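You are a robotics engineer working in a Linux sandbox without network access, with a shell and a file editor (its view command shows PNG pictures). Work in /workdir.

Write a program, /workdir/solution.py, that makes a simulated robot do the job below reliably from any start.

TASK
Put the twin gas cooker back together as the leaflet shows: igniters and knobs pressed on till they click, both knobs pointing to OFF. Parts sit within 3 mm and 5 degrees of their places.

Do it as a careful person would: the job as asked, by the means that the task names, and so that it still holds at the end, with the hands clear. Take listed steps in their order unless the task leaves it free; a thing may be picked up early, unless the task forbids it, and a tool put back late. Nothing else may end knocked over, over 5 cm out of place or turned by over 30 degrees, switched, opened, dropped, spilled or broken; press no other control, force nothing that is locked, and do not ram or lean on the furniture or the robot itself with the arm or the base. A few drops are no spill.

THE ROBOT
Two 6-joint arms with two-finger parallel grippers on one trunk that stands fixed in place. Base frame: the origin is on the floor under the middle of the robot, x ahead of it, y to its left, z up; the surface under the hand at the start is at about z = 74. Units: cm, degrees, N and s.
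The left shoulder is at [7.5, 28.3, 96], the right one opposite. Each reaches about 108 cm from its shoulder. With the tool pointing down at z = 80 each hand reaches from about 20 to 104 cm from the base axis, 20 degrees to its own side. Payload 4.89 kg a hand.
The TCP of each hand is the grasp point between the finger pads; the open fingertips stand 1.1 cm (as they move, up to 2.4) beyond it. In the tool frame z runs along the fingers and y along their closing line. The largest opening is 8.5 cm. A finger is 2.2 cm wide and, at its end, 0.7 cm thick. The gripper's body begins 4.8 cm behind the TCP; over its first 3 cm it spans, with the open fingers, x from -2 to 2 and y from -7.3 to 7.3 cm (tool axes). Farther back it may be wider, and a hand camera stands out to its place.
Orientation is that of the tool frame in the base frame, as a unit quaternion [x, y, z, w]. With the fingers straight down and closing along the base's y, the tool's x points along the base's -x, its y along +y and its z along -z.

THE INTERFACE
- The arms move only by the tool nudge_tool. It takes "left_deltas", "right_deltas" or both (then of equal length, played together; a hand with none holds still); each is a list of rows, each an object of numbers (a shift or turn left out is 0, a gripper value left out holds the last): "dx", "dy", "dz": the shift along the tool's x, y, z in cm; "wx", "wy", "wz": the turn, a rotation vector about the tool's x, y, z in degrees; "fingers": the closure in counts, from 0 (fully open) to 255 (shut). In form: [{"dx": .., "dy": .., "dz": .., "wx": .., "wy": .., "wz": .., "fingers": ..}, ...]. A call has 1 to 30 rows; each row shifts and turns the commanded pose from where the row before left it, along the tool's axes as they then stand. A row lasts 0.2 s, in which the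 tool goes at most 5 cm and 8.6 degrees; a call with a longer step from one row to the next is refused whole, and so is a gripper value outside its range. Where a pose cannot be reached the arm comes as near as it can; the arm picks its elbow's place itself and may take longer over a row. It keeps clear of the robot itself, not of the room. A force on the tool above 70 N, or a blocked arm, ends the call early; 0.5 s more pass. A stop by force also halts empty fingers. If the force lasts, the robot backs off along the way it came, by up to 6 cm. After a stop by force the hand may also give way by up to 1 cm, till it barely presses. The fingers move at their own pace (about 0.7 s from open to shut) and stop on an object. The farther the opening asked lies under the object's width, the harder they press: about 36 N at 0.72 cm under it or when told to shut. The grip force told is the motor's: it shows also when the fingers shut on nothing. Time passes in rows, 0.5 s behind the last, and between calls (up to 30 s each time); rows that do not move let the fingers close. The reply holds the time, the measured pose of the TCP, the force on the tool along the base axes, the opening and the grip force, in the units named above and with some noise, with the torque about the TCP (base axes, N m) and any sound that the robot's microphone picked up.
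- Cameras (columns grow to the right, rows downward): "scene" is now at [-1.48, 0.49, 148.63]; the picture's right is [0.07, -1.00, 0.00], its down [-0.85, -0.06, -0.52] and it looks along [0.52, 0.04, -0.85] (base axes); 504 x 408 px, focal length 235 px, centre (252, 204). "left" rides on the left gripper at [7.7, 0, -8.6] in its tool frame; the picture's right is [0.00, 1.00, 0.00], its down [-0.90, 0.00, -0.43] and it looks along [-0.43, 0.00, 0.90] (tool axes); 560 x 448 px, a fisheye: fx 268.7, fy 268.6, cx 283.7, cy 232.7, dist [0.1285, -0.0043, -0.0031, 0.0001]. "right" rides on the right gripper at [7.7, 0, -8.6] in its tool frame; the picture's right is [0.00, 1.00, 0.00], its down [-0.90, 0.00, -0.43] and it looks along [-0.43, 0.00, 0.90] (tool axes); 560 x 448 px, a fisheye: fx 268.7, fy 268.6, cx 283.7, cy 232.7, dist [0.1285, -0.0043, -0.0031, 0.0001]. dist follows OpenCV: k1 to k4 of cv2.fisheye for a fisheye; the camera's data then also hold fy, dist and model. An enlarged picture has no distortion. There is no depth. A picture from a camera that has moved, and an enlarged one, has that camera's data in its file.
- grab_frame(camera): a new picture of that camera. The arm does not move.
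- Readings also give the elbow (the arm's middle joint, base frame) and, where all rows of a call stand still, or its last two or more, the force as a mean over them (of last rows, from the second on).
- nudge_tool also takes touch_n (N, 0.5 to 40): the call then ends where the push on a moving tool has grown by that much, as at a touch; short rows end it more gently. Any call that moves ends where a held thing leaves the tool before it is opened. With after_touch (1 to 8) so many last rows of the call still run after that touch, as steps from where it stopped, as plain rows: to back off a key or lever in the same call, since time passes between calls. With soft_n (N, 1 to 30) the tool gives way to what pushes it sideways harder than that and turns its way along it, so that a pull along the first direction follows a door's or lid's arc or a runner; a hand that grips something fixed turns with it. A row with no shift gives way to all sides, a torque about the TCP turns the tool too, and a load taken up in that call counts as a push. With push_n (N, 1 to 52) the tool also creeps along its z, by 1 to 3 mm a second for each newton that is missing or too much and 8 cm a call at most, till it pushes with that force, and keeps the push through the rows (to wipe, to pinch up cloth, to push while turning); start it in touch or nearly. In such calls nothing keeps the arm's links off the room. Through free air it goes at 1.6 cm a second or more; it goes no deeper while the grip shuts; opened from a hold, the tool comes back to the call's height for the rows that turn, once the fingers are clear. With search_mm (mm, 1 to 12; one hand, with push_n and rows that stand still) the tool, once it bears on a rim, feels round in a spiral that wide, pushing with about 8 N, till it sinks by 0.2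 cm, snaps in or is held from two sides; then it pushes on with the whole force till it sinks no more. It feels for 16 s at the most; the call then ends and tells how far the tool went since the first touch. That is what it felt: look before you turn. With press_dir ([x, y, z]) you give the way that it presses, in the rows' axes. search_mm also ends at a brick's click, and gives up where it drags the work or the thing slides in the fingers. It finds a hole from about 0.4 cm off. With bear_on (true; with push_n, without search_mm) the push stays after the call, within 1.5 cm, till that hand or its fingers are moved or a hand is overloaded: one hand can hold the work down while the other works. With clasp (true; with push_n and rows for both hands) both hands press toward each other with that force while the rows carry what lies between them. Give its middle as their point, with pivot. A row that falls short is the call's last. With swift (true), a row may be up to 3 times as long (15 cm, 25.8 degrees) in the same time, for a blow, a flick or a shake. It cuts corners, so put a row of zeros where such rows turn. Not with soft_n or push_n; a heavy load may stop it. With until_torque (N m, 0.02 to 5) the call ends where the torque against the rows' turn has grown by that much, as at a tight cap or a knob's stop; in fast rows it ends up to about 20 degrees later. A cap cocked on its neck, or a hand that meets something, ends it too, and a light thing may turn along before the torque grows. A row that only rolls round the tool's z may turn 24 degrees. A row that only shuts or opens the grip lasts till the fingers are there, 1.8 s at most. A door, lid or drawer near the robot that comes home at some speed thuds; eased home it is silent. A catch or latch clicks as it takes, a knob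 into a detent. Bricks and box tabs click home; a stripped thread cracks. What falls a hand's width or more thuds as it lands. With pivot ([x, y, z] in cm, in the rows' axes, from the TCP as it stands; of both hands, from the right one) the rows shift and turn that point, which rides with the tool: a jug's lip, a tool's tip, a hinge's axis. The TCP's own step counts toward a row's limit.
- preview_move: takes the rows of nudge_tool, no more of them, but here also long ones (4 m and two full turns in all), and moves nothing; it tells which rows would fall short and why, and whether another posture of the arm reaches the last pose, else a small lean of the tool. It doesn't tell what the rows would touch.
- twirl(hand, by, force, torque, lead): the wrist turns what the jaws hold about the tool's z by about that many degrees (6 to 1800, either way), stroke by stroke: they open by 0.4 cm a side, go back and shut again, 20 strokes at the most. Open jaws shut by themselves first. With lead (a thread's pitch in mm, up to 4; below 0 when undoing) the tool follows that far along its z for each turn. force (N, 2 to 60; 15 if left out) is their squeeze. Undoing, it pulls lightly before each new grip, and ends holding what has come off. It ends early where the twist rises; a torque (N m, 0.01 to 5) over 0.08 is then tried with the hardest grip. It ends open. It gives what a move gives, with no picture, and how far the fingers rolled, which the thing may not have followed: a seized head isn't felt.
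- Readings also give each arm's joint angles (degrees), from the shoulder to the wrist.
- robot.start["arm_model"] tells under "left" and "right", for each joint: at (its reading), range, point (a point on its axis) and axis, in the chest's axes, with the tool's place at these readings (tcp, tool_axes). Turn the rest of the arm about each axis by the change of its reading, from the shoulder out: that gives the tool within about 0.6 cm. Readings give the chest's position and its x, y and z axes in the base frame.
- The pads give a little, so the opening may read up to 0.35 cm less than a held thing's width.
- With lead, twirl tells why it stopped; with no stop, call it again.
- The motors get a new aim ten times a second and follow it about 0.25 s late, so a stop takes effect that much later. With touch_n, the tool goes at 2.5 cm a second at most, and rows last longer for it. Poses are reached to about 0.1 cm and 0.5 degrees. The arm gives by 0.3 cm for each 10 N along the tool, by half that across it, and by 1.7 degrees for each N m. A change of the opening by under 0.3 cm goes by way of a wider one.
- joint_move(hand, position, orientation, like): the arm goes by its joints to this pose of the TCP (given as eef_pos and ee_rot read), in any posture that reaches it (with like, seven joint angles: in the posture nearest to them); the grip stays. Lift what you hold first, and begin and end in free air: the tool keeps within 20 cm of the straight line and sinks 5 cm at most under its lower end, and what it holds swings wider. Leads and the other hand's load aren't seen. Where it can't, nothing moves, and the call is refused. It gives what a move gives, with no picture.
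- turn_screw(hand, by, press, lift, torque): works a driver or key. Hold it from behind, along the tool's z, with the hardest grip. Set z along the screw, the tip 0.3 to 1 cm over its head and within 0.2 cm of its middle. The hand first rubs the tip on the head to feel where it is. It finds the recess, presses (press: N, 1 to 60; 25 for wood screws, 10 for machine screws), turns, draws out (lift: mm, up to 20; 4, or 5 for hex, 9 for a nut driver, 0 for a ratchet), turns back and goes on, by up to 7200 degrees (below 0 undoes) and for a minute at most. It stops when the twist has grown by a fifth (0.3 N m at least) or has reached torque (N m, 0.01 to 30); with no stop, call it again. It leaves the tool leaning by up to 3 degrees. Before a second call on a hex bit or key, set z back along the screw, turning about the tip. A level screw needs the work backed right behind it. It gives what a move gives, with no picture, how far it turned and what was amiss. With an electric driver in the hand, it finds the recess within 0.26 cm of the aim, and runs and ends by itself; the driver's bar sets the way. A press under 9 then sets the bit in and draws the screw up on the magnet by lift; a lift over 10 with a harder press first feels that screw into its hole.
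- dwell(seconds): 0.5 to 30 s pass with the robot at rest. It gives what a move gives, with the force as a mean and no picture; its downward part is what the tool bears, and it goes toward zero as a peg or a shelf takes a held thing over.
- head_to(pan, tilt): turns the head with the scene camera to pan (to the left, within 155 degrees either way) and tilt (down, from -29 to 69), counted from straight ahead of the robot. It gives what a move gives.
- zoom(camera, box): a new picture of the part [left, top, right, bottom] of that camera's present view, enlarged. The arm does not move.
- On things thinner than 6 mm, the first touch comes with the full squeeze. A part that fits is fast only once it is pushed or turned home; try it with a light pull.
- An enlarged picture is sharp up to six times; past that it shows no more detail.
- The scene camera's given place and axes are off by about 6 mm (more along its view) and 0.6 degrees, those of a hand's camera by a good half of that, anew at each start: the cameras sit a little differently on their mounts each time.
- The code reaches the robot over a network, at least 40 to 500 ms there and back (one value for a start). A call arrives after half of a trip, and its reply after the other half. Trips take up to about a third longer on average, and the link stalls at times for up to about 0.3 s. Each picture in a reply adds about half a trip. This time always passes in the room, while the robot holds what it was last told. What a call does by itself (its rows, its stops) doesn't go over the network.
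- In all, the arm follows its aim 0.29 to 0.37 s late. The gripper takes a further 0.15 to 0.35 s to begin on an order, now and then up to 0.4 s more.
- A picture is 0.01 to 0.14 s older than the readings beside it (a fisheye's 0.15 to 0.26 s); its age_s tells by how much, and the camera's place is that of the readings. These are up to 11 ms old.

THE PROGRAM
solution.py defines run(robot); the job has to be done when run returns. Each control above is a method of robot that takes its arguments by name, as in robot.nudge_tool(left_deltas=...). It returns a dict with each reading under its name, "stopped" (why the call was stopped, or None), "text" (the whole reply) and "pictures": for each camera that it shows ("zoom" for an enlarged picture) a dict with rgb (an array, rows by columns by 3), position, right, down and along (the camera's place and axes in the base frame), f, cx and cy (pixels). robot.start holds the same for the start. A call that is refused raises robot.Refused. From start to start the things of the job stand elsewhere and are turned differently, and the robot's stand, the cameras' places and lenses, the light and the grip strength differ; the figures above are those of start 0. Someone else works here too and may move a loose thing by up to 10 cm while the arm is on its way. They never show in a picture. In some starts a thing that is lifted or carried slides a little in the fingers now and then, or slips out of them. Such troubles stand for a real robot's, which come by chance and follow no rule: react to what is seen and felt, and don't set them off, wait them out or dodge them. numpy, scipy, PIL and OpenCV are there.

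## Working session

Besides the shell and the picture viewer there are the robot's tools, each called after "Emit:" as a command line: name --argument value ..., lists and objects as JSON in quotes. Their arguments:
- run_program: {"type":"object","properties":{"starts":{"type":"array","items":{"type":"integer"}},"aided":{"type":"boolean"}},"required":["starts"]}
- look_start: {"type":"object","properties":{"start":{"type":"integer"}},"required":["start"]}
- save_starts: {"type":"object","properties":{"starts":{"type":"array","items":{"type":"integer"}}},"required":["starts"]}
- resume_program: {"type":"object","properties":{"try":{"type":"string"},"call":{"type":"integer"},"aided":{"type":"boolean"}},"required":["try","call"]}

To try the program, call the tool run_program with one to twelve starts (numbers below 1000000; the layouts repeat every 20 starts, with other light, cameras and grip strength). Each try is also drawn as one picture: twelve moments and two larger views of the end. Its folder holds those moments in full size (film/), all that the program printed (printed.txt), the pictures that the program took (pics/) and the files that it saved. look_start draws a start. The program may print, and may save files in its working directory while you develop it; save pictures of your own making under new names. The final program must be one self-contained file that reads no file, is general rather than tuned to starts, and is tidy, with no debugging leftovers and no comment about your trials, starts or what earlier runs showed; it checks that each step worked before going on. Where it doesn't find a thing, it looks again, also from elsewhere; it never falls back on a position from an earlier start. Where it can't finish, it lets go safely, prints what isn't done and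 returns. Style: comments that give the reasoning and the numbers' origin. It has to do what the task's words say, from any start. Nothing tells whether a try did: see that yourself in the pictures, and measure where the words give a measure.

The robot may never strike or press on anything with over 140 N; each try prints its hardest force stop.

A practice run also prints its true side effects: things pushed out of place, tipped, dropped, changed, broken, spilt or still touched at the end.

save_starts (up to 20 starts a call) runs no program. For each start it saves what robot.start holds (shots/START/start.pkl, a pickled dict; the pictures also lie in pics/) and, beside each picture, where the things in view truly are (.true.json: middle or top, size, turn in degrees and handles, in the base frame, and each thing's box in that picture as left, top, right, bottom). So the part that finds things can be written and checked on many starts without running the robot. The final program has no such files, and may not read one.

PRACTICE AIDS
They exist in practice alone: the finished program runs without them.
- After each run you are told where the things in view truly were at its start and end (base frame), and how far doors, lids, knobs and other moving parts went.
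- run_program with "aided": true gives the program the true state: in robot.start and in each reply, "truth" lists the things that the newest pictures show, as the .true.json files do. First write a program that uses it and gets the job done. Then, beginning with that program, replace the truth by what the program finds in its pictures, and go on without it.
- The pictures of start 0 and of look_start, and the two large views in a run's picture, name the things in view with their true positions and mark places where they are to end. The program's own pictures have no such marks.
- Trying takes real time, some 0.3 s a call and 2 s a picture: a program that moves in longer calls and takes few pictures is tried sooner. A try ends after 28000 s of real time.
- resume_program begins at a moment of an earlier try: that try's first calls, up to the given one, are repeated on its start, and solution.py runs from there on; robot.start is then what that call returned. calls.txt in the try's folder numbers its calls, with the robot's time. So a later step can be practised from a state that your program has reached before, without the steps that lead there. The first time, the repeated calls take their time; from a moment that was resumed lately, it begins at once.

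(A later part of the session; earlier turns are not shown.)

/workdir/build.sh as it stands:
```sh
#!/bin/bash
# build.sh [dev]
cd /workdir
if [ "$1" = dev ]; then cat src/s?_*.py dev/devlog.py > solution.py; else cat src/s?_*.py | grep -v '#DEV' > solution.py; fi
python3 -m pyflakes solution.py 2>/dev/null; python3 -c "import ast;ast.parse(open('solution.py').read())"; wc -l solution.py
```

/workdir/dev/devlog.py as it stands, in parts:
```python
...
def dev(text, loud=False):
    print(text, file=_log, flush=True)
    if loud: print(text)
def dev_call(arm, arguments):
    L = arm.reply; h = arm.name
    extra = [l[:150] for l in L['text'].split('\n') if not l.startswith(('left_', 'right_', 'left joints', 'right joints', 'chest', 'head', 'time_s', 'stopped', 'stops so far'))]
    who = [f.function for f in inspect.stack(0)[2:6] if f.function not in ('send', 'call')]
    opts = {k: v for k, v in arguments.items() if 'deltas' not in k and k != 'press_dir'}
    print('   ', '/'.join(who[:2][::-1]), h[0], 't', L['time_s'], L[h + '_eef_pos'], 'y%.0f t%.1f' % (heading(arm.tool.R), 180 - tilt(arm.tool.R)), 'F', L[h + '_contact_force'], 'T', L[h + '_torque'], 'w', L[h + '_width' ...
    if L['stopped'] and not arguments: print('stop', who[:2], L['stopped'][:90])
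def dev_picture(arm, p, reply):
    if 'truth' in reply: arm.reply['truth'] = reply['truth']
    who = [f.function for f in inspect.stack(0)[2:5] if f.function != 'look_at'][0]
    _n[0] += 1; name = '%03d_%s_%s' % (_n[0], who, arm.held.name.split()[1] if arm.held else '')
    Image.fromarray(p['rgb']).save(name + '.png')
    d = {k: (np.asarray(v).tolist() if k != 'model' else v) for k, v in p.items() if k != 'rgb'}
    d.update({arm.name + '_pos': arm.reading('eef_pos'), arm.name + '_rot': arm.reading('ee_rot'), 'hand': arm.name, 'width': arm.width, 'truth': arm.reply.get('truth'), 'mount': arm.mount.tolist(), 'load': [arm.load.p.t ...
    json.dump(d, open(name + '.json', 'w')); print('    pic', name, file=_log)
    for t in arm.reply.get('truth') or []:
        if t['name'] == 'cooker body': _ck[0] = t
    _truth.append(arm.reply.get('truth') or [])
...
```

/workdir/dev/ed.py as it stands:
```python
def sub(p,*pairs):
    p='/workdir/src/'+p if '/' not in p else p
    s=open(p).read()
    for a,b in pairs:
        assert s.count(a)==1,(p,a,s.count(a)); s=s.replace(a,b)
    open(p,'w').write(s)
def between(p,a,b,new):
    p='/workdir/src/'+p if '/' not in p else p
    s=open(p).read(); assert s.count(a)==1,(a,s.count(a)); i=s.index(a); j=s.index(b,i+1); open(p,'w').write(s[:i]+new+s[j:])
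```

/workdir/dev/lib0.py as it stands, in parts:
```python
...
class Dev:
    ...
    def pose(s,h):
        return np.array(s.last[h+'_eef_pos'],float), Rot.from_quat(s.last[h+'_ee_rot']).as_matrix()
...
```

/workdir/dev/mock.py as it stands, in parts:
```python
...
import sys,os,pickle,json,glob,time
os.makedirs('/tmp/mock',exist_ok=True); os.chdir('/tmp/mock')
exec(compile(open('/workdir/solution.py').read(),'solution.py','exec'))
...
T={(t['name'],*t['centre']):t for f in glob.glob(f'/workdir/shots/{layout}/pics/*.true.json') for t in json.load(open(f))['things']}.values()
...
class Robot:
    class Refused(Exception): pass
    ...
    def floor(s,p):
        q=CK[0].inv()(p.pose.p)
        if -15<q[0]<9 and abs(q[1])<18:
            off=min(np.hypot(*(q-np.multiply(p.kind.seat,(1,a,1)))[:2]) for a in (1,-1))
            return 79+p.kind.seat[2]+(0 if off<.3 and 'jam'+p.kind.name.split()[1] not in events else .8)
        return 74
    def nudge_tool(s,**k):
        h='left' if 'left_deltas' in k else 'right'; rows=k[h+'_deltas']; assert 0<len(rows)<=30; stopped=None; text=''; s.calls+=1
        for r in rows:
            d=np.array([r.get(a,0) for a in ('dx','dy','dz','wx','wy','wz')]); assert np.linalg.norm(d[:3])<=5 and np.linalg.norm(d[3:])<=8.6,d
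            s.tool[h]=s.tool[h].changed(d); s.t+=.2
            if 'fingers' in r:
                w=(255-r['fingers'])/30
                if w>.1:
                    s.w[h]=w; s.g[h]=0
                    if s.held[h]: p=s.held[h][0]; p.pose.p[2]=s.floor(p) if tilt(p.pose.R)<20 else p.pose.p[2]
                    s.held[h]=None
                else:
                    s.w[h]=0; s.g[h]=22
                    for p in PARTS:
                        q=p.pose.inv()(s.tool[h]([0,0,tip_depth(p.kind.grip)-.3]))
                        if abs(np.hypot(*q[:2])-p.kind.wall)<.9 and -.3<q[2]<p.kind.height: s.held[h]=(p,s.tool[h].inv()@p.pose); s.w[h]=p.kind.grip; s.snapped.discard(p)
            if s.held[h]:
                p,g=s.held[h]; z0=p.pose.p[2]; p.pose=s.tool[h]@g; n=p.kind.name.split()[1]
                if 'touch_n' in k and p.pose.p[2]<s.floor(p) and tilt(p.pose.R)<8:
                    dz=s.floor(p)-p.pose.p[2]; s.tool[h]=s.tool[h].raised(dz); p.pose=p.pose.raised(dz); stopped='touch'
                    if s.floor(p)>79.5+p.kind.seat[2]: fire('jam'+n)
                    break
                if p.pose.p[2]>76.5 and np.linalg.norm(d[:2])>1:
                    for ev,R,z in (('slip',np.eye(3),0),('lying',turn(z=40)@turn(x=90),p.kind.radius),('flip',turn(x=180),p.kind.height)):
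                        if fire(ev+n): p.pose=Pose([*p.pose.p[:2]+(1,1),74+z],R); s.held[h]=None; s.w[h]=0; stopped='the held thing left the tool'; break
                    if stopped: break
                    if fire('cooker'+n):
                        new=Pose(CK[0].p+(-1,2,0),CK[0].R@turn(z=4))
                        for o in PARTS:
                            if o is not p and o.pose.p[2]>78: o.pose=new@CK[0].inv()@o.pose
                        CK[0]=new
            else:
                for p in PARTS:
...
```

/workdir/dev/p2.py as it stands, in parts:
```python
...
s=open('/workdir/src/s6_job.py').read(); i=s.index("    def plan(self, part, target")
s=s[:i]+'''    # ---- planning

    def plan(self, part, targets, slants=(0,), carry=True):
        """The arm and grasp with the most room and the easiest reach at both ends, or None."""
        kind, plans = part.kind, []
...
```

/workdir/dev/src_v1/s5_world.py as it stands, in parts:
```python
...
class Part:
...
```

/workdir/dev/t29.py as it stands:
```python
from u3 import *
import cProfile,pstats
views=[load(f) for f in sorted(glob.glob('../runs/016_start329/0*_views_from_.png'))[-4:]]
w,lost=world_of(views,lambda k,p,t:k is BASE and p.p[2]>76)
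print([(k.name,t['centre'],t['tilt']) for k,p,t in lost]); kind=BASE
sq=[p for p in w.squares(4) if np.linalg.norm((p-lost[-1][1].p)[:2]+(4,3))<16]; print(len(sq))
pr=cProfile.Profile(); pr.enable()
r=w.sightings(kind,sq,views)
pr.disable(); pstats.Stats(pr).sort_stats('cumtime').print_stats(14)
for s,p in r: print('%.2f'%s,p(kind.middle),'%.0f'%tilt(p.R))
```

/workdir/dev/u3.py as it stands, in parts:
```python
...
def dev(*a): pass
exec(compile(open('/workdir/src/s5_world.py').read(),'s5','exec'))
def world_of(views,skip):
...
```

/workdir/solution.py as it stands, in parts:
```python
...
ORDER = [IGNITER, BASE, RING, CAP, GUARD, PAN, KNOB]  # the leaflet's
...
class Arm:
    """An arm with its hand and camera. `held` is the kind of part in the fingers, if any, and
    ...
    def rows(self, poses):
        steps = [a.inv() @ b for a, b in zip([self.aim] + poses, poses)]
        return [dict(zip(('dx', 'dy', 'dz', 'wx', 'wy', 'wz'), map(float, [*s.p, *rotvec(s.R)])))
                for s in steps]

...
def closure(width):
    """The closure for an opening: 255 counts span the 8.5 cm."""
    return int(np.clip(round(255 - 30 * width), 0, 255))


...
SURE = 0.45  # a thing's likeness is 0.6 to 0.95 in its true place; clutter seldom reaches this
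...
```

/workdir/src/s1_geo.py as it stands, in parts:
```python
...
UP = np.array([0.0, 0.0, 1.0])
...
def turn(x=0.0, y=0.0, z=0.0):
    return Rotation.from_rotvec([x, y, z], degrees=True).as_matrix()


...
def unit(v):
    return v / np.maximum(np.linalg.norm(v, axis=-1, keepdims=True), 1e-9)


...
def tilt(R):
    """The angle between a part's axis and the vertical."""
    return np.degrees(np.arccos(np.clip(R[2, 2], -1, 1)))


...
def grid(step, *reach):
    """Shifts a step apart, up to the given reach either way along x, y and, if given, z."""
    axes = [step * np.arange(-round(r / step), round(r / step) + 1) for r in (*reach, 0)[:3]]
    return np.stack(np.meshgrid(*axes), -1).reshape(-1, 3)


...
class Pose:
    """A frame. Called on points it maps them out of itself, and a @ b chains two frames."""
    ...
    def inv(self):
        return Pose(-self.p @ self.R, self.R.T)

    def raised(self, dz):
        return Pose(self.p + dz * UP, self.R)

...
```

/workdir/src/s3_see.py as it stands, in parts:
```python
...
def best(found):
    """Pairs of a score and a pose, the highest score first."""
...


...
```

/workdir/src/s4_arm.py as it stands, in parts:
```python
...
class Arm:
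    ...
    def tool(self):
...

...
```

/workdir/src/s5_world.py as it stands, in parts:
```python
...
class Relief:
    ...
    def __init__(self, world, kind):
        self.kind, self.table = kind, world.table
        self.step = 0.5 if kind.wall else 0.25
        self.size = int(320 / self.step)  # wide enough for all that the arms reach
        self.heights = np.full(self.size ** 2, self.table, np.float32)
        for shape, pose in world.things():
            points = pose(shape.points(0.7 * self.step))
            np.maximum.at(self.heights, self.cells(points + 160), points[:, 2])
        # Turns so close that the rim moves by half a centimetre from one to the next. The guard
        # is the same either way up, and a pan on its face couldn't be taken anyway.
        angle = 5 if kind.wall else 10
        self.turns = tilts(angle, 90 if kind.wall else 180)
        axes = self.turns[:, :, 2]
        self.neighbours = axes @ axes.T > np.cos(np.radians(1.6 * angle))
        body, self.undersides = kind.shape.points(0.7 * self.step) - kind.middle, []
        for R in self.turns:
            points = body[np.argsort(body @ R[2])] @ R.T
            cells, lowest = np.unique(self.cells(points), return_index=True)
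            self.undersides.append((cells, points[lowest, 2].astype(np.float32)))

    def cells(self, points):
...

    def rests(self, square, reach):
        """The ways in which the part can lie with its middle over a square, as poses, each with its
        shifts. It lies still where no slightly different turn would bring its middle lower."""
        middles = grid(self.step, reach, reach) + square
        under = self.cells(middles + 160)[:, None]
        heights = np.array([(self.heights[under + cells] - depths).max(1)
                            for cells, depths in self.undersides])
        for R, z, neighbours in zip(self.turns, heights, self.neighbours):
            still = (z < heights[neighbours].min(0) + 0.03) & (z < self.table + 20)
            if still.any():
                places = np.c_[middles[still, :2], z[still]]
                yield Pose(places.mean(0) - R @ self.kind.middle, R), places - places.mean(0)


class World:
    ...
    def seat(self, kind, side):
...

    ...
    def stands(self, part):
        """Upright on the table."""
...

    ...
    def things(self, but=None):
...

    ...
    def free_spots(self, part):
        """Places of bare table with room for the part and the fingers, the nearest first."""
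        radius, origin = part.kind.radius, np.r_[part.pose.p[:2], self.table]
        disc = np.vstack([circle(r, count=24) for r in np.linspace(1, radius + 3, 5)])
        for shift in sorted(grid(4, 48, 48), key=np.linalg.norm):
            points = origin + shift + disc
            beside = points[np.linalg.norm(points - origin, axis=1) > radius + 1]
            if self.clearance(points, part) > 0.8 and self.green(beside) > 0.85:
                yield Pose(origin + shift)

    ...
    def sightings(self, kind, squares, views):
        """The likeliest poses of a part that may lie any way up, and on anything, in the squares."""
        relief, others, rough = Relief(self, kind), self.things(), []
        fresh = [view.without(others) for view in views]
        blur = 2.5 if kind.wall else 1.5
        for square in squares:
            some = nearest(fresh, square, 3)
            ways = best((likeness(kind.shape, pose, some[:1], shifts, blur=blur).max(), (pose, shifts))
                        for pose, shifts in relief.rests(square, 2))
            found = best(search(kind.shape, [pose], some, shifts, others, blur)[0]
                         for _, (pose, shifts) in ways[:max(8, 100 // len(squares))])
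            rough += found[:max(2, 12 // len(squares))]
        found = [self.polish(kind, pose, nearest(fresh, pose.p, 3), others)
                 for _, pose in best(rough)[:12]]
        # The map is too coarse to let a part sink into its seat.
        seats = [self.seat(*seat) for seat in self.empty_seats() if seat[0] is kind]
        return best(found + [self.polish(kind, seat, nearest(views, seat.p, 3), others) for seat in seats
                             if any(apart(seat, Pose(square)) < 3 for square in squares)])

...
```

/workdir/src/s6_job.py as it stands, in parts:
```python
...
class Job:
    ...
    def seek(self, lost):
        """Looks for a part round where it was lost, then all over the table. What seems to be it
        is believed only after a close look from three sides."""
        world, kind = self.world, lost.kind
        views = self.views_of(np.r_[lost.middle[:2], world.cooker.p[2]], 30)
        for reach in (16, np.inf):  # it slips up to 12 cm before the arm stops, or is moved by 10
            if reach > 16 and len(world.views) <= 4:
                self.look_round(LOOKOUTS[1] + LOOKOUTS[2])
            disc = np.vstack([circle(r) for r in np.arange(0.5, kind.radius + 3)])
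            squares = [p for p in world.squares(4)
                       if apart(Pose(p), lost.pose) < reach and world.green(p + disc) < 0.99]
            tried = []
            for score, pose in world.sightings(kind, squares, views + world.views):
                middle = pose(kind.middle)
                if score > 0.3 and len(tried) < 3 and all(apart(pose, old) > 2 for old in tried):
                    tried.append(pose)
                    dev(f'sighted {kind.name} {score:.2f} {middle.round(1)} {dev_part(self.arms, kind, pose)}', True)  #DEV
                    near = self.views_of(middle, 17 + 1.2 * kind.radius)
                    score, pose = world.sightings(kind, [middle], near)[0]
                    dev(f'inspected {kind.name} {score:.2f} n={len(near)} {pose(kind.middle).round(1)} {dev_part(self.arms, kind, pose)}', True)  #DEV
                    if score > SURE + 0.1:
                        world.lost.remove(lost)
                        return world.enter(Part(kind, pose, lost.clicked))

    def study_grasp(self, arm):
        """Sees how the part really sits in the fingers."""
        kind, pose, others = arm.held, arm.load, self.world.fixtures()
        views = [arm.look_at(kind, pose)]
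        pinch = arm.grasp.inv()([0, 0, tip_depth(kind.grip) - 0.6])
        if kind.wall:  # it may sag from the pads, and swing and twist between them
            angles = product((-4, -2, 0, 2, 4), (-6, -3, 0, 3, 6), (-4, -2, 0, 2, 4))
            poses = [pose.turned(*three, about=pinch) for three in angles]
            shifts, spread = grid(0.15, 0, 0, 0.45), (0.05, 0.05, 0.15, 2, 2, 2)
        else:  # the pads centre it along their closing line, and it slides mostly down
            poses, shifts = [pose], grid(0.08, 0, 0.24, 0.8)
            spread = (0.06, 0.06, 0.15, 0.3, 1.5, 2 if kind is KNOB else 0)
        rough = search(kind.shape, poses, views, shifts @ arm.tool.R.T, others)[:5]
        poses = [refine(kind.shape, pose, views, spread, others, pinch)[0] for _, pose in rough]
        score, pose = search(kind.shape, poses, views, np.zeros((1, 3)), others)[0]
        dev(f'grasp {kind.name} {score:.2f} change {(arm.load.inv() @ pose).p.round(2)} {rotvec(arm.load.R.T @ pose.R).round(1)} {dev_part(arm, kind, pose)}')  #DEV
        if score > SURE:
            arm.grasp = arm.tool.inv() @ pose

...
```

```bash
cd /workdir/dev && python3 - <<'E'
from ed import *
sub('s5_world.py',
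("""        # Turns so close that""","""        # The map fattens things by a cell; what is left after thinning them is surely solid.
        self.solid = cv2.erode(self.heights.reshape(self.size, -1), np.ones((3, 3))).ravel()
        # Turns so close that"""),
("""        body, self.undersides = kind.shape.points(0.7 * self.step) - kind.middle, []
        for R in self.turns:
            points = body[np.argsort(body @ R[2])] @ R.T
""","""        self.body, self.undersides = kind.shape.points(0.7 * self.step), []
        for R in self.turns:
            points = (self.body[np.argsort(self.body @ R[2])] - kind.middle) @ R.T
"""),
("""    def rests(self, square""",'''    def sunk(self, pose):
        """How deep the part would stick in other things."""
        points = pose(self.body)
        return (self.solid[self.cells(points + 160)] - points[:, 2]).max()

    def rests(self, square'''),
("""                 for _, pose in best(rough)[:12]]
""","""                 for _, pose in best(rough)[:12]]
        found = [(score - max(relief.sunk(pose) - 0.25, 0), pose) for score, pose in found]
"""),
("""        for shift in sorted(grid(4, 48, 48), key=np.linalg.norm):
""","""        for shift in sorted(grid(4, 48, 48), key=np.linalg.norm)[self.stands(part):]:
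"""))
sub('/workdir/dev/mock.py',
("""if s.held[h]: p=s.held[h][0]; p.pose.p[2]=s.floor(p) if tilt(p.pose.R)<20 else p.pose.p[2]""",
"""if s.held[h]:
                        p=s.held[h][0]; t=tilt(p.pose.R); c=p.middle; print('   [let go at tilt %.0f]'%t) if t>10 else 0
                        if t>3:
                            ax=np.r_[unit(np.cross(UP,p.pose.R[:,2]))]; R=turn(*ax*((0 if t<69 else 90 if t<111 else 180)-t))@p.pose.R; p.pose=Pose(c-R@p.kind.middle,R)
                        p.pose=p.pose.raised(s.floor(p)-p.pose(p.kind.shape.points(1))[:,2].min())"""),
("""<.9 and -.3<q[2]<p.kind.height: s.held[h]=(p,s.tool[h].inv()@p.pose); s.w[h]=p.kind.grip;""","""<1.1 and -.6<q[2]<p.kind.height+.6: s.held[h]=(p,s.tool[h].inv()@p.pose); s.w[h]=p.kind.grip if (p.pose.R.T@s.tool[h].R)[2,2]<-.97 else p.kind.waist[1];"""),
("""            return 79+p.kind.seat[2]+(0 if""","""            if off>2: return 79
            return 79+p.kind.seat[2]+(0 if"""),
("""p.pose=Pose([*p.pose.p[:2]+(1,1),74+z],R); s.held""","""p.pose=Pose([*p.pose.p[:2]+(1,1),s.floor(Part(p.kind,Pose(p.pose.p+(1,1,0))))+z],R); s.held"""))
E
python3 t29.py | tail -12 | head -5; cd .. && ./build.sh dev && cd dev && (timeout 560 python3 mock.py 7 flipbase > /tmp/m7.out 2>&1 &) ; cd /workdir/dev; sed 's#/tmp/mock#/tmp/mock2#g' mock.py > /tmp/mockb.py; timeout 520 python3 /tmp/mockb.py 0 lyingigniter | grep -v WRONG; sleep 5; echo; grep -v WRONG /tmp/m7.out
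```

```text
0.79 [39.37 -8.52 80.  ] 0
0.79 [39.38 -8.51 80.  ] 0
0.55 [39.42 -8.47 79.61] 179
0.45 [37.63 -1.39 80.49] 85
0.30 [38.79  1.94 80.92] 95
1609 solution.py

grip [22, 22]
   [event] flipbase
stop ['move', 'travel'] the held thing left the tool
Looking again: the burner base slipped out of the fingers.
sighted burner base 0.94 [ 55.3 -13.5  75.3] err [-0.03  0.01  0.1 ] tilt 178.4/180 z [76.4]
inspected burner base 0.94 n=3 [ 55.4 -13.5  75.2] err [-0.  0.  0.] tilt 179.9/180 z [76.4]
Traceback (most recent call last):
  File "/workdir/dev/mock.py", line 110, in <module>
    t0=time.time(); rb=Robot(); run(rb)
                                ~~~^^^^
  File "solution.py", line 1553, in run
  File "solution.py", line 1538, in assemble
  File "solution.py", line 1477, in install
  File "solution.py", line 1430, in restand
  File "solution.py", line 1302, in handy_spots
  File "solution.py", line 854, in free_spots
TypeError: slice indices must be integers or None or have an __index__ method
```

```bash
cd /workdir/dev && sed -i 's/\[self.stands(part):\]/[int(self.stands(part)):]/' ../src/s5_world.py && grep -v "^    " /tmp/mock2/log.txt | tail -22 | cut -c1-160; wc -l ../src/*
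```

```text
grasp spark igniter 0.68 change [-0.01  0.01 -0.01] [0.  0.3 0. ] err [-0.01 -0.   -0.01] tilt 0.3/0 z [82.9]
cooker 0.92 -> 0.92 shift 0.01
touch gap -0.01
pressed gap -0.01 clicked True
released spark igniter 0.74 err [-0. -0. -0.] tilt 0.0/0 z [79.0]
end spark igniter [0.01 0.   0.  ] 0.0 0.0 clicked True
SETBACK no spark igniter is to be seen
cooker 0.89 -> 0.89 shift 0.02
check gas knob 0.90 [0. 0. 0.] 0.0
check gas knob 0.86 [ 0. -0.  0.] 0.0
check flame ring 0.94 [-0.    0.01  0.  ] 0.0
check flame ring 0.93 [-0.01 -0.01  0.  ] 0.0
check crepe pan 0.95 [-0.04 -0.03  0.  ] 0.0
check crepe pan 0.95 [0.23 0.1  0.  ] 0.0
check burner cap 0.97 [-0.12 -0.02  0.  ] 0.0
check burner cap 0.96 [-0.    0.01  0.  ] 0.0
check burner base 0.95 [ 0.01 -0.    0.  ] 0.0
check burner base 0.94 [-0.02  0.02  0.  ] 0.0
check wind guard 0.95 [ 0. -0.  0.] 0.0
check wind guard 0.93 [0.   0.01 0.  ] 0.0
sighted spark igniter 0.54 [ 48.9 -11.5  79.9] err [-0.09  0.09  0.1 ] tilt 95.3/89 z [79.8]
inspected spark igniter 0.50 n=3 [ 49.  -11.6  79.7] err [-0.02  0.02 -0.01] tilt 90.0/89 z [79.8]
  223 ../src/s1_geo.py
  111 ../src/s2_things.py
  232 ../src/s3_see.py
  171 ../src/s4_arm.py
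  246 ../src/s5_world.py
  582 ../src/s6_job.py
 1565 total
```

```bash
cd /workdir/dev && cat >> devlog.py <<'E'
# ---- deliberate drops
DROPS = 4
_send, _review, _views_of = Arm.send, Job.review, Job.views_of
_inj = {}
def _inject(arm, rows, **options):
    who = [f.function for f in inspect.stack(0)[1:4]]
    if DROPS and arm.held and who == ['move', 'travel', 'insert'] and len(rows) > 8:
        if not _inj:
            rng = np.random.default_rng(int(arm.strength * 1000 + arm.robot.start['pictures']['scene']['rgb'].sum()))
            _inj.update(rng=rng, todo=[ORDER[i] for i in rng.choice(7, DROPS, p=np.array([1.3, 1, 1, 1, 1, .6, 1.1]) / 7)])
        if arm.held in _inj['todo'] and _inj['rng'].random() < .7:
            _inj['todo'].remove(arm.held)
            k = int(len(rows) * _inj['rng'].uniform(.3, .75)); rows = [dict(r) for r in rows[:k + 4]]
            rows[k]['fingers'] = closure(arm.width + 1.2); kind, grasp = arm.held, arm.grasp
            dev(f'DROP {kind.name} row {k}', True)
            arm.held = None; _send(arm, rows, **options); arm.aim = arm.tool; arm.held = kind
            return _send(arm, [{'fingers': 255}])
    return _send(arm, rows, **options)
Arm.send = _inject
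_fails = [0]
def _review2(job):
    t = time.process_time(); _review(job); dev(f'review took {time.process_time() - t:.0f} s')
    _fails[0] = _fails[0] + 1 if job.world.lost else 0
    if job.world.lost: dev('STILL LOST %s' % [(p.kind.name, {(*t['centre'], t['tilt']) for T in _truth[-12:] for t in T if t['name'] == p.kind.name}) for p in job.world.lost], True)
    if _fails[0] >= 1: raise job.robot.Refused('dev stop')
Job.review = _review2
_look = Arm.look
def _look2(arm, at=None):
    f = inspect.stack(0)[2]
    v = _look(arm, at)
    if f.function == 'views_of' and f.frame.f_locals['distance'] < 22: _look(arm, f.frame.f_locals['point'])
    return v
Arm.look = _look2
E
python3 - <<'E'
from ed import *
sub('/workdir/dev/devlog.py',("who = [f.function for f in inspect.stack(0)[2:5] if f.function != 'look_at'][0]","who = [f.function for f in inspect.stack(0)[2:7] if f.function not in ('look_at', '_look2', 'views_from')][0]"),
("if f.function not in ('send', 'call')]","if f.function not in ('send', 'call', '_inject')]"),("inspect.stack(0)[2:6] if f.function not in ('send'","inspect.stack(0)[2:7] if f.function not in ('send'"))
sub('s6_job.py',("if score > SURE + 0.1:","if score > SURE:"))
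E
cd .. && ./build.sh dev && sed -i 's/^DROPS = 4/DROPS = 0/' solution.py && cd dev && (timeout 500 python3 -u mock.py 7 flipbase > /tmp/m7.out 2>&1 &) ; cd /workdir/dev; sed 's#/tmp/mock#/tmp/mock2#g' mock.py > /tmp/mockb.py; timeout 500 python3 -u /tmp/mockb.py 0 lyingigniter | grep -v WRONG; echo; grep -v WRONG /tmp/m7.out; grep -h "review took" /tmp/mock*/log.txt
```

```text
1642 solution.py
grip [22, 22]
   [event] lyingigniter
stop ['move', 'travel'] the held thing left the tool
Looking again: the spark igniter slipped out of the fingers.
sighted spark igniter 0.55 [ 48.9 -11.5  79.9] err [-0.1   0.09  0.11] tilt 95.3/89 z [79.8]
inspected spark igniter 0.50 n=3 [ 49.  -11.6  79.7] err [-0.02  0.02 -0.01] tilt 90.0/89 z [79.8]
RESTAND spark igniter right tilt 90->0 tool 45->45 to [ 68. -22.  74.]
The cooker is together.
calls 246 sim 442 real 199 left events []

grip [22, 22]
   [event] flipbase
stop ['move', 'travel'] the held thing left the tool
Looking again: the burner base slipped out of the fingers.
sighted burner base 0.94 [ 55.3 -13.5  75.3] err [-0.03  0.01  0.1 ] tilt 178.4/180 z [76.4]
inspected burner base 0.94 n=3 [ 55.4 -13.5  75.2] err [-0.  0.  0.] tilt 179.9/180 z [76.4]
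RESTAND burner base right tilt 180->87 tool 45->48 to [ 51. -42.  77.]
   [let go at tilt 87]
Looking again: the burner base has been tipped toward its foot.
sighted burner base 0.85 [ 50.9 -41.   76.6] err [ 0.34 -0.35  0.07] tilt 92.4/89 z [76.6]
inspected burner base 0.86 n=3 [ 50.5 -40.6  76.6] err [-0. -0.  0.] tilt 89.9/89 z [76.6]
RESTAND burner base right tilt 90->22 tool 25->48 to [ 43. -49.  75.]
   [let go at tilt 22]
Looking again: the burner base has been tipped toward its foot.
sighted burner base 0.97 [ 43.  -49.3  75.2] err [ 0.01  0.   -0.  ] tilt 0.0/0 z [74.0]
inspected burner base 0.98 n=3 [ 43.  -49.3  75.2] err [ 0. -0. -0.] tilt 0.0/0 z [74.0]
review took 46 s
review took 43 s
review took 37 s
review took 49 s
review took 11 s
```

```bash
cd /workdir; ls; cat build.sh; wc -l src/* dev/*.py; ls runs | tail -30
```

```text
build.sh
dev
pics
runs
shots
solution.py
src
start0
#!/bin/bash
# build.sh [dev]
cd /workdir
if [ "$1" = dev ]; then cat src/s?_*.py dev/devlog.py > solution.py; else cat src/s?_*.py | grep -v '#DEV' > solution.py; fi
python3 -m pyflakes solution.py 2>/dev/null; python3 -c "import ast;ast.parse(open('solution.py').read())"; wc -l solution.py
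   223 src/s1_geo.py
   111 src/s2_things.py
   232 src/s3_see.py
   171 src/s4_arm.py
   246 src/s5_world.py
   582 src/s6_job.py
   123 dev/arm.py
    42 dev/ba1.py
    49 dev/ba2.py
    77 dev/devlog.py
    30 dev/e1.py
    43 dev/e2.py
    26 dev/e3.py
    45 dev/e4.py
    17 dev/e5.py
    22 dev/e6.py
     9 dev/ed.py
   138 dev/eng.py
    21 dev/exp1.py
    68 dev/fit.py
    25 dev/g1.py
   191 dev/job0.py
    58 dev/lib0.py
   114 dev/mock.py
    12 dev/mont.py
   478 dev/old_solution.py
   148 dev/p1.py
   491 dev/p2.py
    29 dev/parts0.py
    18 dev/t1.py
    14 dev/t10.py
    14 dev/t11.py
    20 dev/t12.py
    20 dev/t13.py
    15 dev/t14.py
    22 dev/t15.py
    14 dev/t16.py
    12 dev/t17.py
    21 dev/t18.py
    12 dev/t19.py
     7 dev/t2.py
    11 dev/t20.py
     3 dev/t21.py
     6 dev/t22.py
    20 dev/t23.py
     6 dev/t24.py
    40 dev/t25.py
    33 dev/t26.py
    25 dev/t27.py
    24 dev/t28.py
    10 dev/t29.py
    35 dev/t3.py
    10 dev/t4.py
    45 dev/t5.py
    16 dev/t6.py
     8 dev/t7.py
    16 dev/t8.py
     9 dev/t9.py
    45 dev/tune.py
    35 dev/u2.py
    10 dev/u3.py
    36 dev/ut.py
    23 dev/vis0.py
  4476 total
013_start214
013_start216
013_start219
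014_start301
014_start306
015_start301
015_start306
015_start314
015_start317
016_start322
016_start323
016_start324
016_start325
016_start327
016_start328
016_start329
016_start330
016_start331
016_start332
016_start333
016_start337
017_start327
018_start400
018_start415
018_start416
018_start418
019_start400
019_start415
019_start416
019_start418
```

```bash
cd /workdir; cat src/s1_geo* src/s2_things*
```

```text
"""Puts the twin gas cooker together in the leaflet's order.

Everything is found by laying the outlines of simple shapes over the pictures. The hand cameras
are first set right on the cooker's jets and spindles. Then each part is looked at closely,
picked up, looked at again in the fingers, lowered till it touches, pushed home and checked.
Lengths are in cm, angles in degrees and forces in N.
"""
import re
from collections import Counter
from contextlib import suppress
from copy import copy
from dataclasses import dataclass, replace
from itertools import islice, product

import cv2
import numpy as np
from scipy.spatial.transform import Rotation

# ---------------------------------------------------------------- poses

UP = np.array([0.0, 0.0, 1.0])
NOTHING = np.zeros((0, 3))  # no points at all
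DOWN = np.diag([-1.0, 1.0, -1.0])  # the tool with its fingers down, closing along the base's y


def turn(x=0.0, y=0.0, z=0.0):
    return Rotation.from_rotvec([x, y, z], degrees=True).as_matrix()


def rotvec(R):
    return Rotation.from_matrix(R).as_rotvec(degrees=True)


def unit(v):
    return v / np.maximum(np.linalg.norm(v, axis=-1, keepdims=True), 1e-9)


def wrap(angle):
    return (angle + 180) % 360 - 180


def heading(R):
    """The turn of a tool or part about the vertical, read from its y axis."""
    return np.degrees(np.arctan2(-R[0, 1], R[1, 1]))


def tilt(R):
    """The angle between a part's axis and the vertical."""
    return np.degrees(np.arccos(np.clip(R[2, 2], -1, 1)))


def circle(radius, z=0.0, count=12):
    a = np.arange(count) * 2 * np.pi / count
    return np.c_[radius * np.cos(a), radius * np.sin(a), np.full(count, z)]


def grid(step, *reach):
    """Shifts a step apart, up to the given reach either way along x, y and, if given, z."""
    axes = [step * np.arange(-round(r / step), round(r / step) + 1) for r in (*reach, 0)[:3]]
    return np.stack(np.meshgrid(*axes), -1).reshape(-1, 3)


def tilts(step, most):
    """Turns that point a part's axis all round, a step apart and up to the given tilt."""
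    return np.array([turn(*angle * way) for angle in range(0, most + 1, step)
                     for way in circle(1, count=max(1, round(360 * np.sin(np.radians(angle)) / step)))])


class Pose:
    """A frame. Called on points it maps them out of itself, and a @ b chains two frames."""

    def __init__(self, p=(0, 0, 0), R=None):
        self.p = np.array(p, float)
        self.R = np.eye(3) if R is None else R

    def __matmul__(self, other):
        return Pose(self(other.p), self.R @ other.R)

    def __call__(self, points):
        return np.asarray(points) @ self.R.T + self.p

    def inv(self):
        return Pose(-self.p @ self.R, self.R.T)

    def raised(self, dz):
        return Pose(self.p + dz * UP, self.R)

    def back(self, distance):
        """A tool drawn back along its fingers."""
        return self @ Pose((0, 0, -distance))

    def turned(self, x=0.0, y=0.0, z=0.0, about=(0, 0, 0)):
        """Turned about one of its own points and its own axes."""
        R = turn(x, y, z)
        return self @ Pose(about - R @ about, R)

    def changed(self, change, about=(0, 0, 0)):
        """Shifted by the first three numbers and turned by the last three, in its own axes."""
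        return (self @ Pose(change[:3])).turned(*change[3:], about=about)


def blend(a, b, t):
    """The pose a fraction t of the way from a to b."""
    return Pose(a.p + t * (b.p - a.p), a.R @ turn(*t * rotvec(a.R.T @ b.R)))


def apart(a, b):
    """The distance between two poses, seen from above."""
    return np.linalg.norm((a.p - b.p)[:2])


# ---------------------------------------------------------------- the hand

# The hand camera's place and axes in the tool frame, from the robot's description.
LENS = Pose([7.68, 0, -8.56], turn(y=-25.5) @ turn(z=90))
WRIST = 24.2  # from the TCP back to where the last two joints' axes cross


def tip_depth(width):
    """How far the fingertips stand beyond the TCP: they swing on links 5.7 cm long, from 1.1 cm
    when open to 2.4 cm when shut."""
    return 1.1 + 0.942 * (np.sqrt(5.7 ** 2 - (width / 2 - 0.5) ** 2) - 4.3)


def gripper_boxes(width):
    """What the fingers, their links and the palm hide from the hand's own camera."""
    tip, gap = tip_depth(width), width / 2
    half = [((-1.15, gap + 0.02, tip - 4), (1.15, gap + 0.85, tip + 0.05)),
            ((-1.15, gap + 0.02, tip - 4), (1.15, gap + 1.5, tip - 0.6)),
            ((-2, gap - 0.1, -8), (2, gap + 3, tip - 3.6)),
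            ((-2, 0, -8), (2, 7.3, tip - 5.8))]
    return np.array(half + [((a[0], -b[1], a[2]), (b[0], -a[1], b[2])) for a, b in half])


def hand_points(width):
    """Points on the outside of the hand, in the tool frame, to keep clear of other things."""
    tip, gap = tip_depth(width), width / 2
    finger = [(x, gap + y, tip - z) for x in (-1.1, 0, 1.1)
              for y, z in ((0, 0), (0.8, 0), (1.4, 1), (1.5, 2.5))]
    links = [(x, y, z) for x in (-2, 0, 2)
             for y, z in ((gap + 1, tip - 4), (gap + 3, tip - 4), (6.3 + gap / 4, -6))]
    camera = [(x, y, z) for x in (-6, 6.3, 8.2, 10) for y in (0, 1.6) for z in (-8.2, -11.5)]
    half = np.array(finger + links + camera)
    wrist = [circle(r, z) for r, z in ((3.8, -4.8), (4, -12), (6, -20), (14, -WRIST))]
    return np.vstack([half, half * (1, -1, 1), *wrist])


# ---------------------------------------------------------------- shapes


def behind_boxes(points, eye, boxes):
    """Which points have one of the boxes (low corner, high corner) between them and the eye."""
    ray = eye - points + 1e-9
    ends = (boxes[:, :, None] - points) / ray
    enter, leave = ends.min(1).max(-1), ends.max(1).min(-1)
    return (np.maximum(enter, 0) < np.minimum(leave, 1)).any(0)


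class Shape:
    """A thing in its own frame. Its bulk is made of upright tubes (x, y, inner radius, outer
    radius, low z, high z) and boxes; its edges are level rims (x, y, radius, z) and straight
    lines. The spots are points of it that have the named colour."""

    def __init__(self, tubes=(), rims=(), lines=(), boxes=(), colour=None, spots=None):
        self.tubes, self.rims, self.lines = tubes, rims, list(lines)
        self.boxes = np.reshape(boxes, (-1, 2, 3))
        self.colour, self.spots = colour, spots
        self.extent = np.linalg.norm(self.points(50), axis=1).max(initial=0)

    def hides(self, points, eye):
        x, y, inner, outer, low, high = np.reshape(self.tubes, (-1, 6)).T[..., None]
        skin = 0.06  # so that a rim isn't hidden by the tube that it lies on
        x, y, z = points[:, 0] - x, points[:, 1] - y, points[:, 2]
        dx, dy, dz = (eye - points + 1e-9).T
        ends = (low + skin - z) / dz, (high - skin - z) / dz
        enter, leave = np.maximum(np.minimum(*ends), 0), np.minimum(np.maximum(*ends), 1)
        nearest = np.clip(-(x * dx + y * dy) / (dx * dx + dy * dy), enter, leave)
        r = [np.hypot(x + t * dx, y + t * dy) for t in (nearest, enter, leave)]
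        hit = (enter < leave) & (r[0] < outer - skin) & (np.maximum(r[1], r[2]) > inner + skin)
        return hit.any(0) | (len(self.boxes) > 0 and behind_boxes(points, eye, self.boxes))

    def distance(self, points):
        """From the bulk to the nearest of the points."""
        gaps = [np.linalg.norm(points - np.clip(points, *box), axis=1) for box in self.boxes]
        for x, y, inner, outer, low, high in self.tubes:
            r, z = np.hypot(points[:, 0] - x, points[:, 1] - y), points[:, 2]
            gaps.append(np.hypot(r - np.clip(r, inner, outer), z - np.clip(z, low, high)))
        return np.min(gaps)

    def points(self, step):
        """Points all over the bulk, a step apart at most."""
        def span(a, b):
            return np.linspace(a, b, 2 + int((b - a) / step))

        rings = [circle(r, z, max(12, int(6.3 * r / min(step, 1)))) + (x, y, 0)
                 for x, y, inner, outer, low, high in self.tubes
                 for r in span(inner, outer) for z in span(low, high)]
        faces = [np.stack(np.meshgrid(span(*x), span(*y), z), -1).reshape(-1, 3)
                 for x, y, z in self.boxes.transpose(0, 2, 1)]
        return np.vstack([NOTHING, *rings, *faces])

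    def outline(self, eye, spacing, most=96):
        """Points on the edges that the eye sees, and the edges' directions there."""
        points, along, lines = [NOTHING], [NOTHING], list(self.lines)
        for x, y, r, z in self.rims:
            around = circle(1, 0, int(np.clip(2 * np.pi * r / spacing, 16, most)))
            points.append((x, y, z) + r * around)
            along.append(around[:, [1, 0, 2]] * (-1, 1, 0))
        for x, y, _, r, *heights in self.tubes:  # a tube's sides show where sight grazes them
            far, bearing = np.hypot(eye[0] - x, eye[1] - y), np.arctan2(eye[1] - y, eye[0] - x)
            if far > 1.2 * r:
                for a in bearing + np.array([1, -1]) * np.arccos(r / far):
                    lines.append([(x + r * np.cos(a), y + r * np.sin(a), z) for z in heights])
        for a, b in np.reshape(lines, (-1, 2, 3)):
            sight = unit(eye - a)
            count = int(min(np.linalg.norm(b - a - (b - a) @ sight * sight) / spacing, most / 4))
            points.append(a + (np.arange(count)[:, None] + 0.5) / max(count, 1) * (b - a))
            along.append(np.tile(unit(b - a), (count, 1)))
        points, along = np.vstack(points), np.vstack(along)
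        seen = ~self.hides(points, eye)
        return points[seen], along[seen]


# ---------------------------------------------------------------- the cooker and its parts
# All sizes were measured in close pictures and by touch. A part's frame has its origin in the
# middle of its foot. The cooker's lies on its top between the jets, with x toward its back.


def lathe(tubes, rims, **more):
    return Shape([(0, 0, *tube) for tube in tubes], [(0, 0, *rim) for rim in rims], **more)


def twice(items):
    """The tubes or rims of the left burner, together with those of the right."""
    return [(x, side * y, *rest) for x, y, *rest in items for side in (1, -1)]


def oblong(x0, x1, y, z0, z1=None):
    """The four sides of an oblong that spans from -y to y and may slope from z0 to z1."""
    z1 = z0 if z1 is None else z1
    corners = [(x0, -y, z0), (x1, -y, z1), (x1, y, z1), (x0, y, z0)]
    return list(zip(corners, corners[1:] + corners[:1]))


# Jets, igniter pins, and spindles with their dark collars: each has one plain outline.
MARKS = Shape(twice([(0, 9, 0, 0.85, 0, 1.3), (0, 4.7, 0, 0.23, 0, 0.85),
                     (-11.3, 9, 0, 0.28, 0, 0.95)]),
              twice([(0, 9, 0.85, 1.3), (0, 9, 0.85, 0), (-11.3, 9, 0.7, 0.1)]))
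# The whole cooker adds the raised ring round each burner and the top's bevelled border.
COOKER = Shape(MARKS.tubes + twice([(0, 9, 5.79, 6.12, 0, 0.6)]),
               MARKS.rims + twice([(0, 9, 5.79, 0.6), (0, 9, 6.11, 0.6), (0, 9, 5.77, 0.04),
                                   (0, 9, 6.32, 0.03)]),
               oblong(-14.85, 8.85, 17.85, 0), [((-15, -18, -5), (9, 18, -0.2))])
COOKER_HEIGHT = 5.0
# The leaflet leans back from its front foot, where its frame lies.
LEAFLET_FACE = Shape(lines=oblong(0, 15, 21, 0, 26.5))
LEAFLET = Shape(boxes=[((1.67 * k, -21, 0), (19.3, 21, 3.3 * (k + 1))) for k in range(8)])


@dataclass(eq=False)
class Kind:
    name: str
    shape: Shape
    radius: float
    height: float
    seat: tuple  # of the left one, in the cooker's frame
    lead: float  # how far above its seat it first meets what guides it
    grip: float  # the width between the pads
    tips: float  # the fingertips' height over its foot
    waist: tuple  # the height and the width at which it is taken aslant
    wall: float = 0.0  # too wide for the fingers, it is pinched by its wall at this radius
    clicks: bool = False

    @property
    def middle(self):
        return UP * self.height / 2


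@dataclass(eq=False)
class Part:
    kind: Kind
    pose: Pose
    clicked: bool = False

    @property
    def middle(self):
        return self.pose(self.kind.middle)


IGNITER = Kind(
    'spark igniter',
    lathe([(0, 0.74, 0, 0.95), (0, 0.6, 0.95, 2.4), (0, 0.1, 2.6, 3.1)],
          [(0.73, 0.04), (0.74, 0.95), (0.6, 2.4), (0.42, 2.63)],
          colour='grey', spots=circle(0.35, 2.3)),
    radius=0.75, height=3.1, seat=(0, 4.7, 0), lead=0.9, grip=1.5, tips=0.5, waist=(1.85, 1.2),
    clicks=True)
BASE = Kind(
    'burner base',
    lathe([(0.93, 2.58, 0, 1.79), (0.93, 1.4, 1.79, 2.43)],
          [(2.58, 0), (2.58, 1.79), (1.49, 1.83), (1.37, 2.43), (0.93, 2.43)],
          colour='pale', spots=circle(2, 1.7)),
    radius=2.6, height=2.4, seat=(0, 9, 0), lead=1.4, grip=5.2, tips=0.5, waist=(0.9, 5.2))
RING = Kind(
    'flame ring',
    lathe([(1.53, 2.38, 0, 1.08), (1.53, 1.88, 1.08, 1.73)],
          [(2.38, 0.05), (2.38, 1.08), (1.99, 1.13), (1.87, 1.73), (1.53, 1.73)],
          colour='brass', spots=np.vstack([circle(r, 1.1) for r in (1.6, 1.95, 2.3)])),
    radius=2.4, height=1.7, seat=(0, 9, 1.8), lead=0.6, grip=4.8, tips=0.2, waist=(0.55, 4.8))
CAP = Kind(
    'burner cap',
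    lathe([(0, 2.68, 0, 0.95)], [(2.7, 0.05), (2.66, 0.95)], colour='dark', spots=circle(1.8, 0.9)),
    radius=2.7, height=1.15, seat=(0, 9, 2.9), lead=0.6, grip=5.4, tips=0.15, waist=(0.55, 5.4))
GUARD = Kind(  # bare steel that mirrors the table, so it has no colour of its own
    'wind guard',
    lathe([(6.45, 6.6, 0, 5.2)], [(6.44, 5.2), (6.61, 5.22), (6.6, 0.03), (6.44, 0.03)],
          colour='not dark', spots=circle(4.5, 2)),
    radius=6.6, height=5.2, seat=(0, 9, 0), lead=0.6, grip=0.3, tips=3.0, waist=(3.6, 0.3),
    wall=6.55)
PAN = Kind(
    'crepe pan',
    lathe([(7.61, 7.97, 0.7, 2.5), (0, 7.97, 0.7, 1.25), (0, 6.3, 0, 0.7)],
          [(7.97, 2.5), (7.61, 2.5)], colour='dark', spots=circle(5, 1.25)),
    radius=8.0, height=2.5, seat=(0, 9, 4.5), lead=0.7, grip=0.5, tips=1.3, waist=(1.85, 0.5),
    wall=7.78)
KNOB = Kind(  # held by its bar, whose white stripe lies along x and so points to OFF when seated
    'gas knob',
    lathe([(0, 1.7, 0, 0.85), (0, 1.53, 0.85, 1.22)], [(1.7, 0.05), (1.7, 0.85), (1.53, 1.22)],
          lines=oblong(-1.45, 1.45, 0.45, 2.55) + oblong(0.3, 1.4, 0.14, 2.6),
          boxes=[((-1.4, -0.4, 1.2), (1.4, 0.4, 2.5))], colour='red', spots=circle(1.2, 0.9)),
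    radius=1.7, height=2.6, seat=(-11.3, 9, 0.2), lead=0.75, grip=1.0, tips=1.4, waist=(0.5, 3.4),
    clicks=True)
ORDER = [IGNITER, BASE, RING, CAP, GUARD, PAN, KNOB]  # the leaflet's
```

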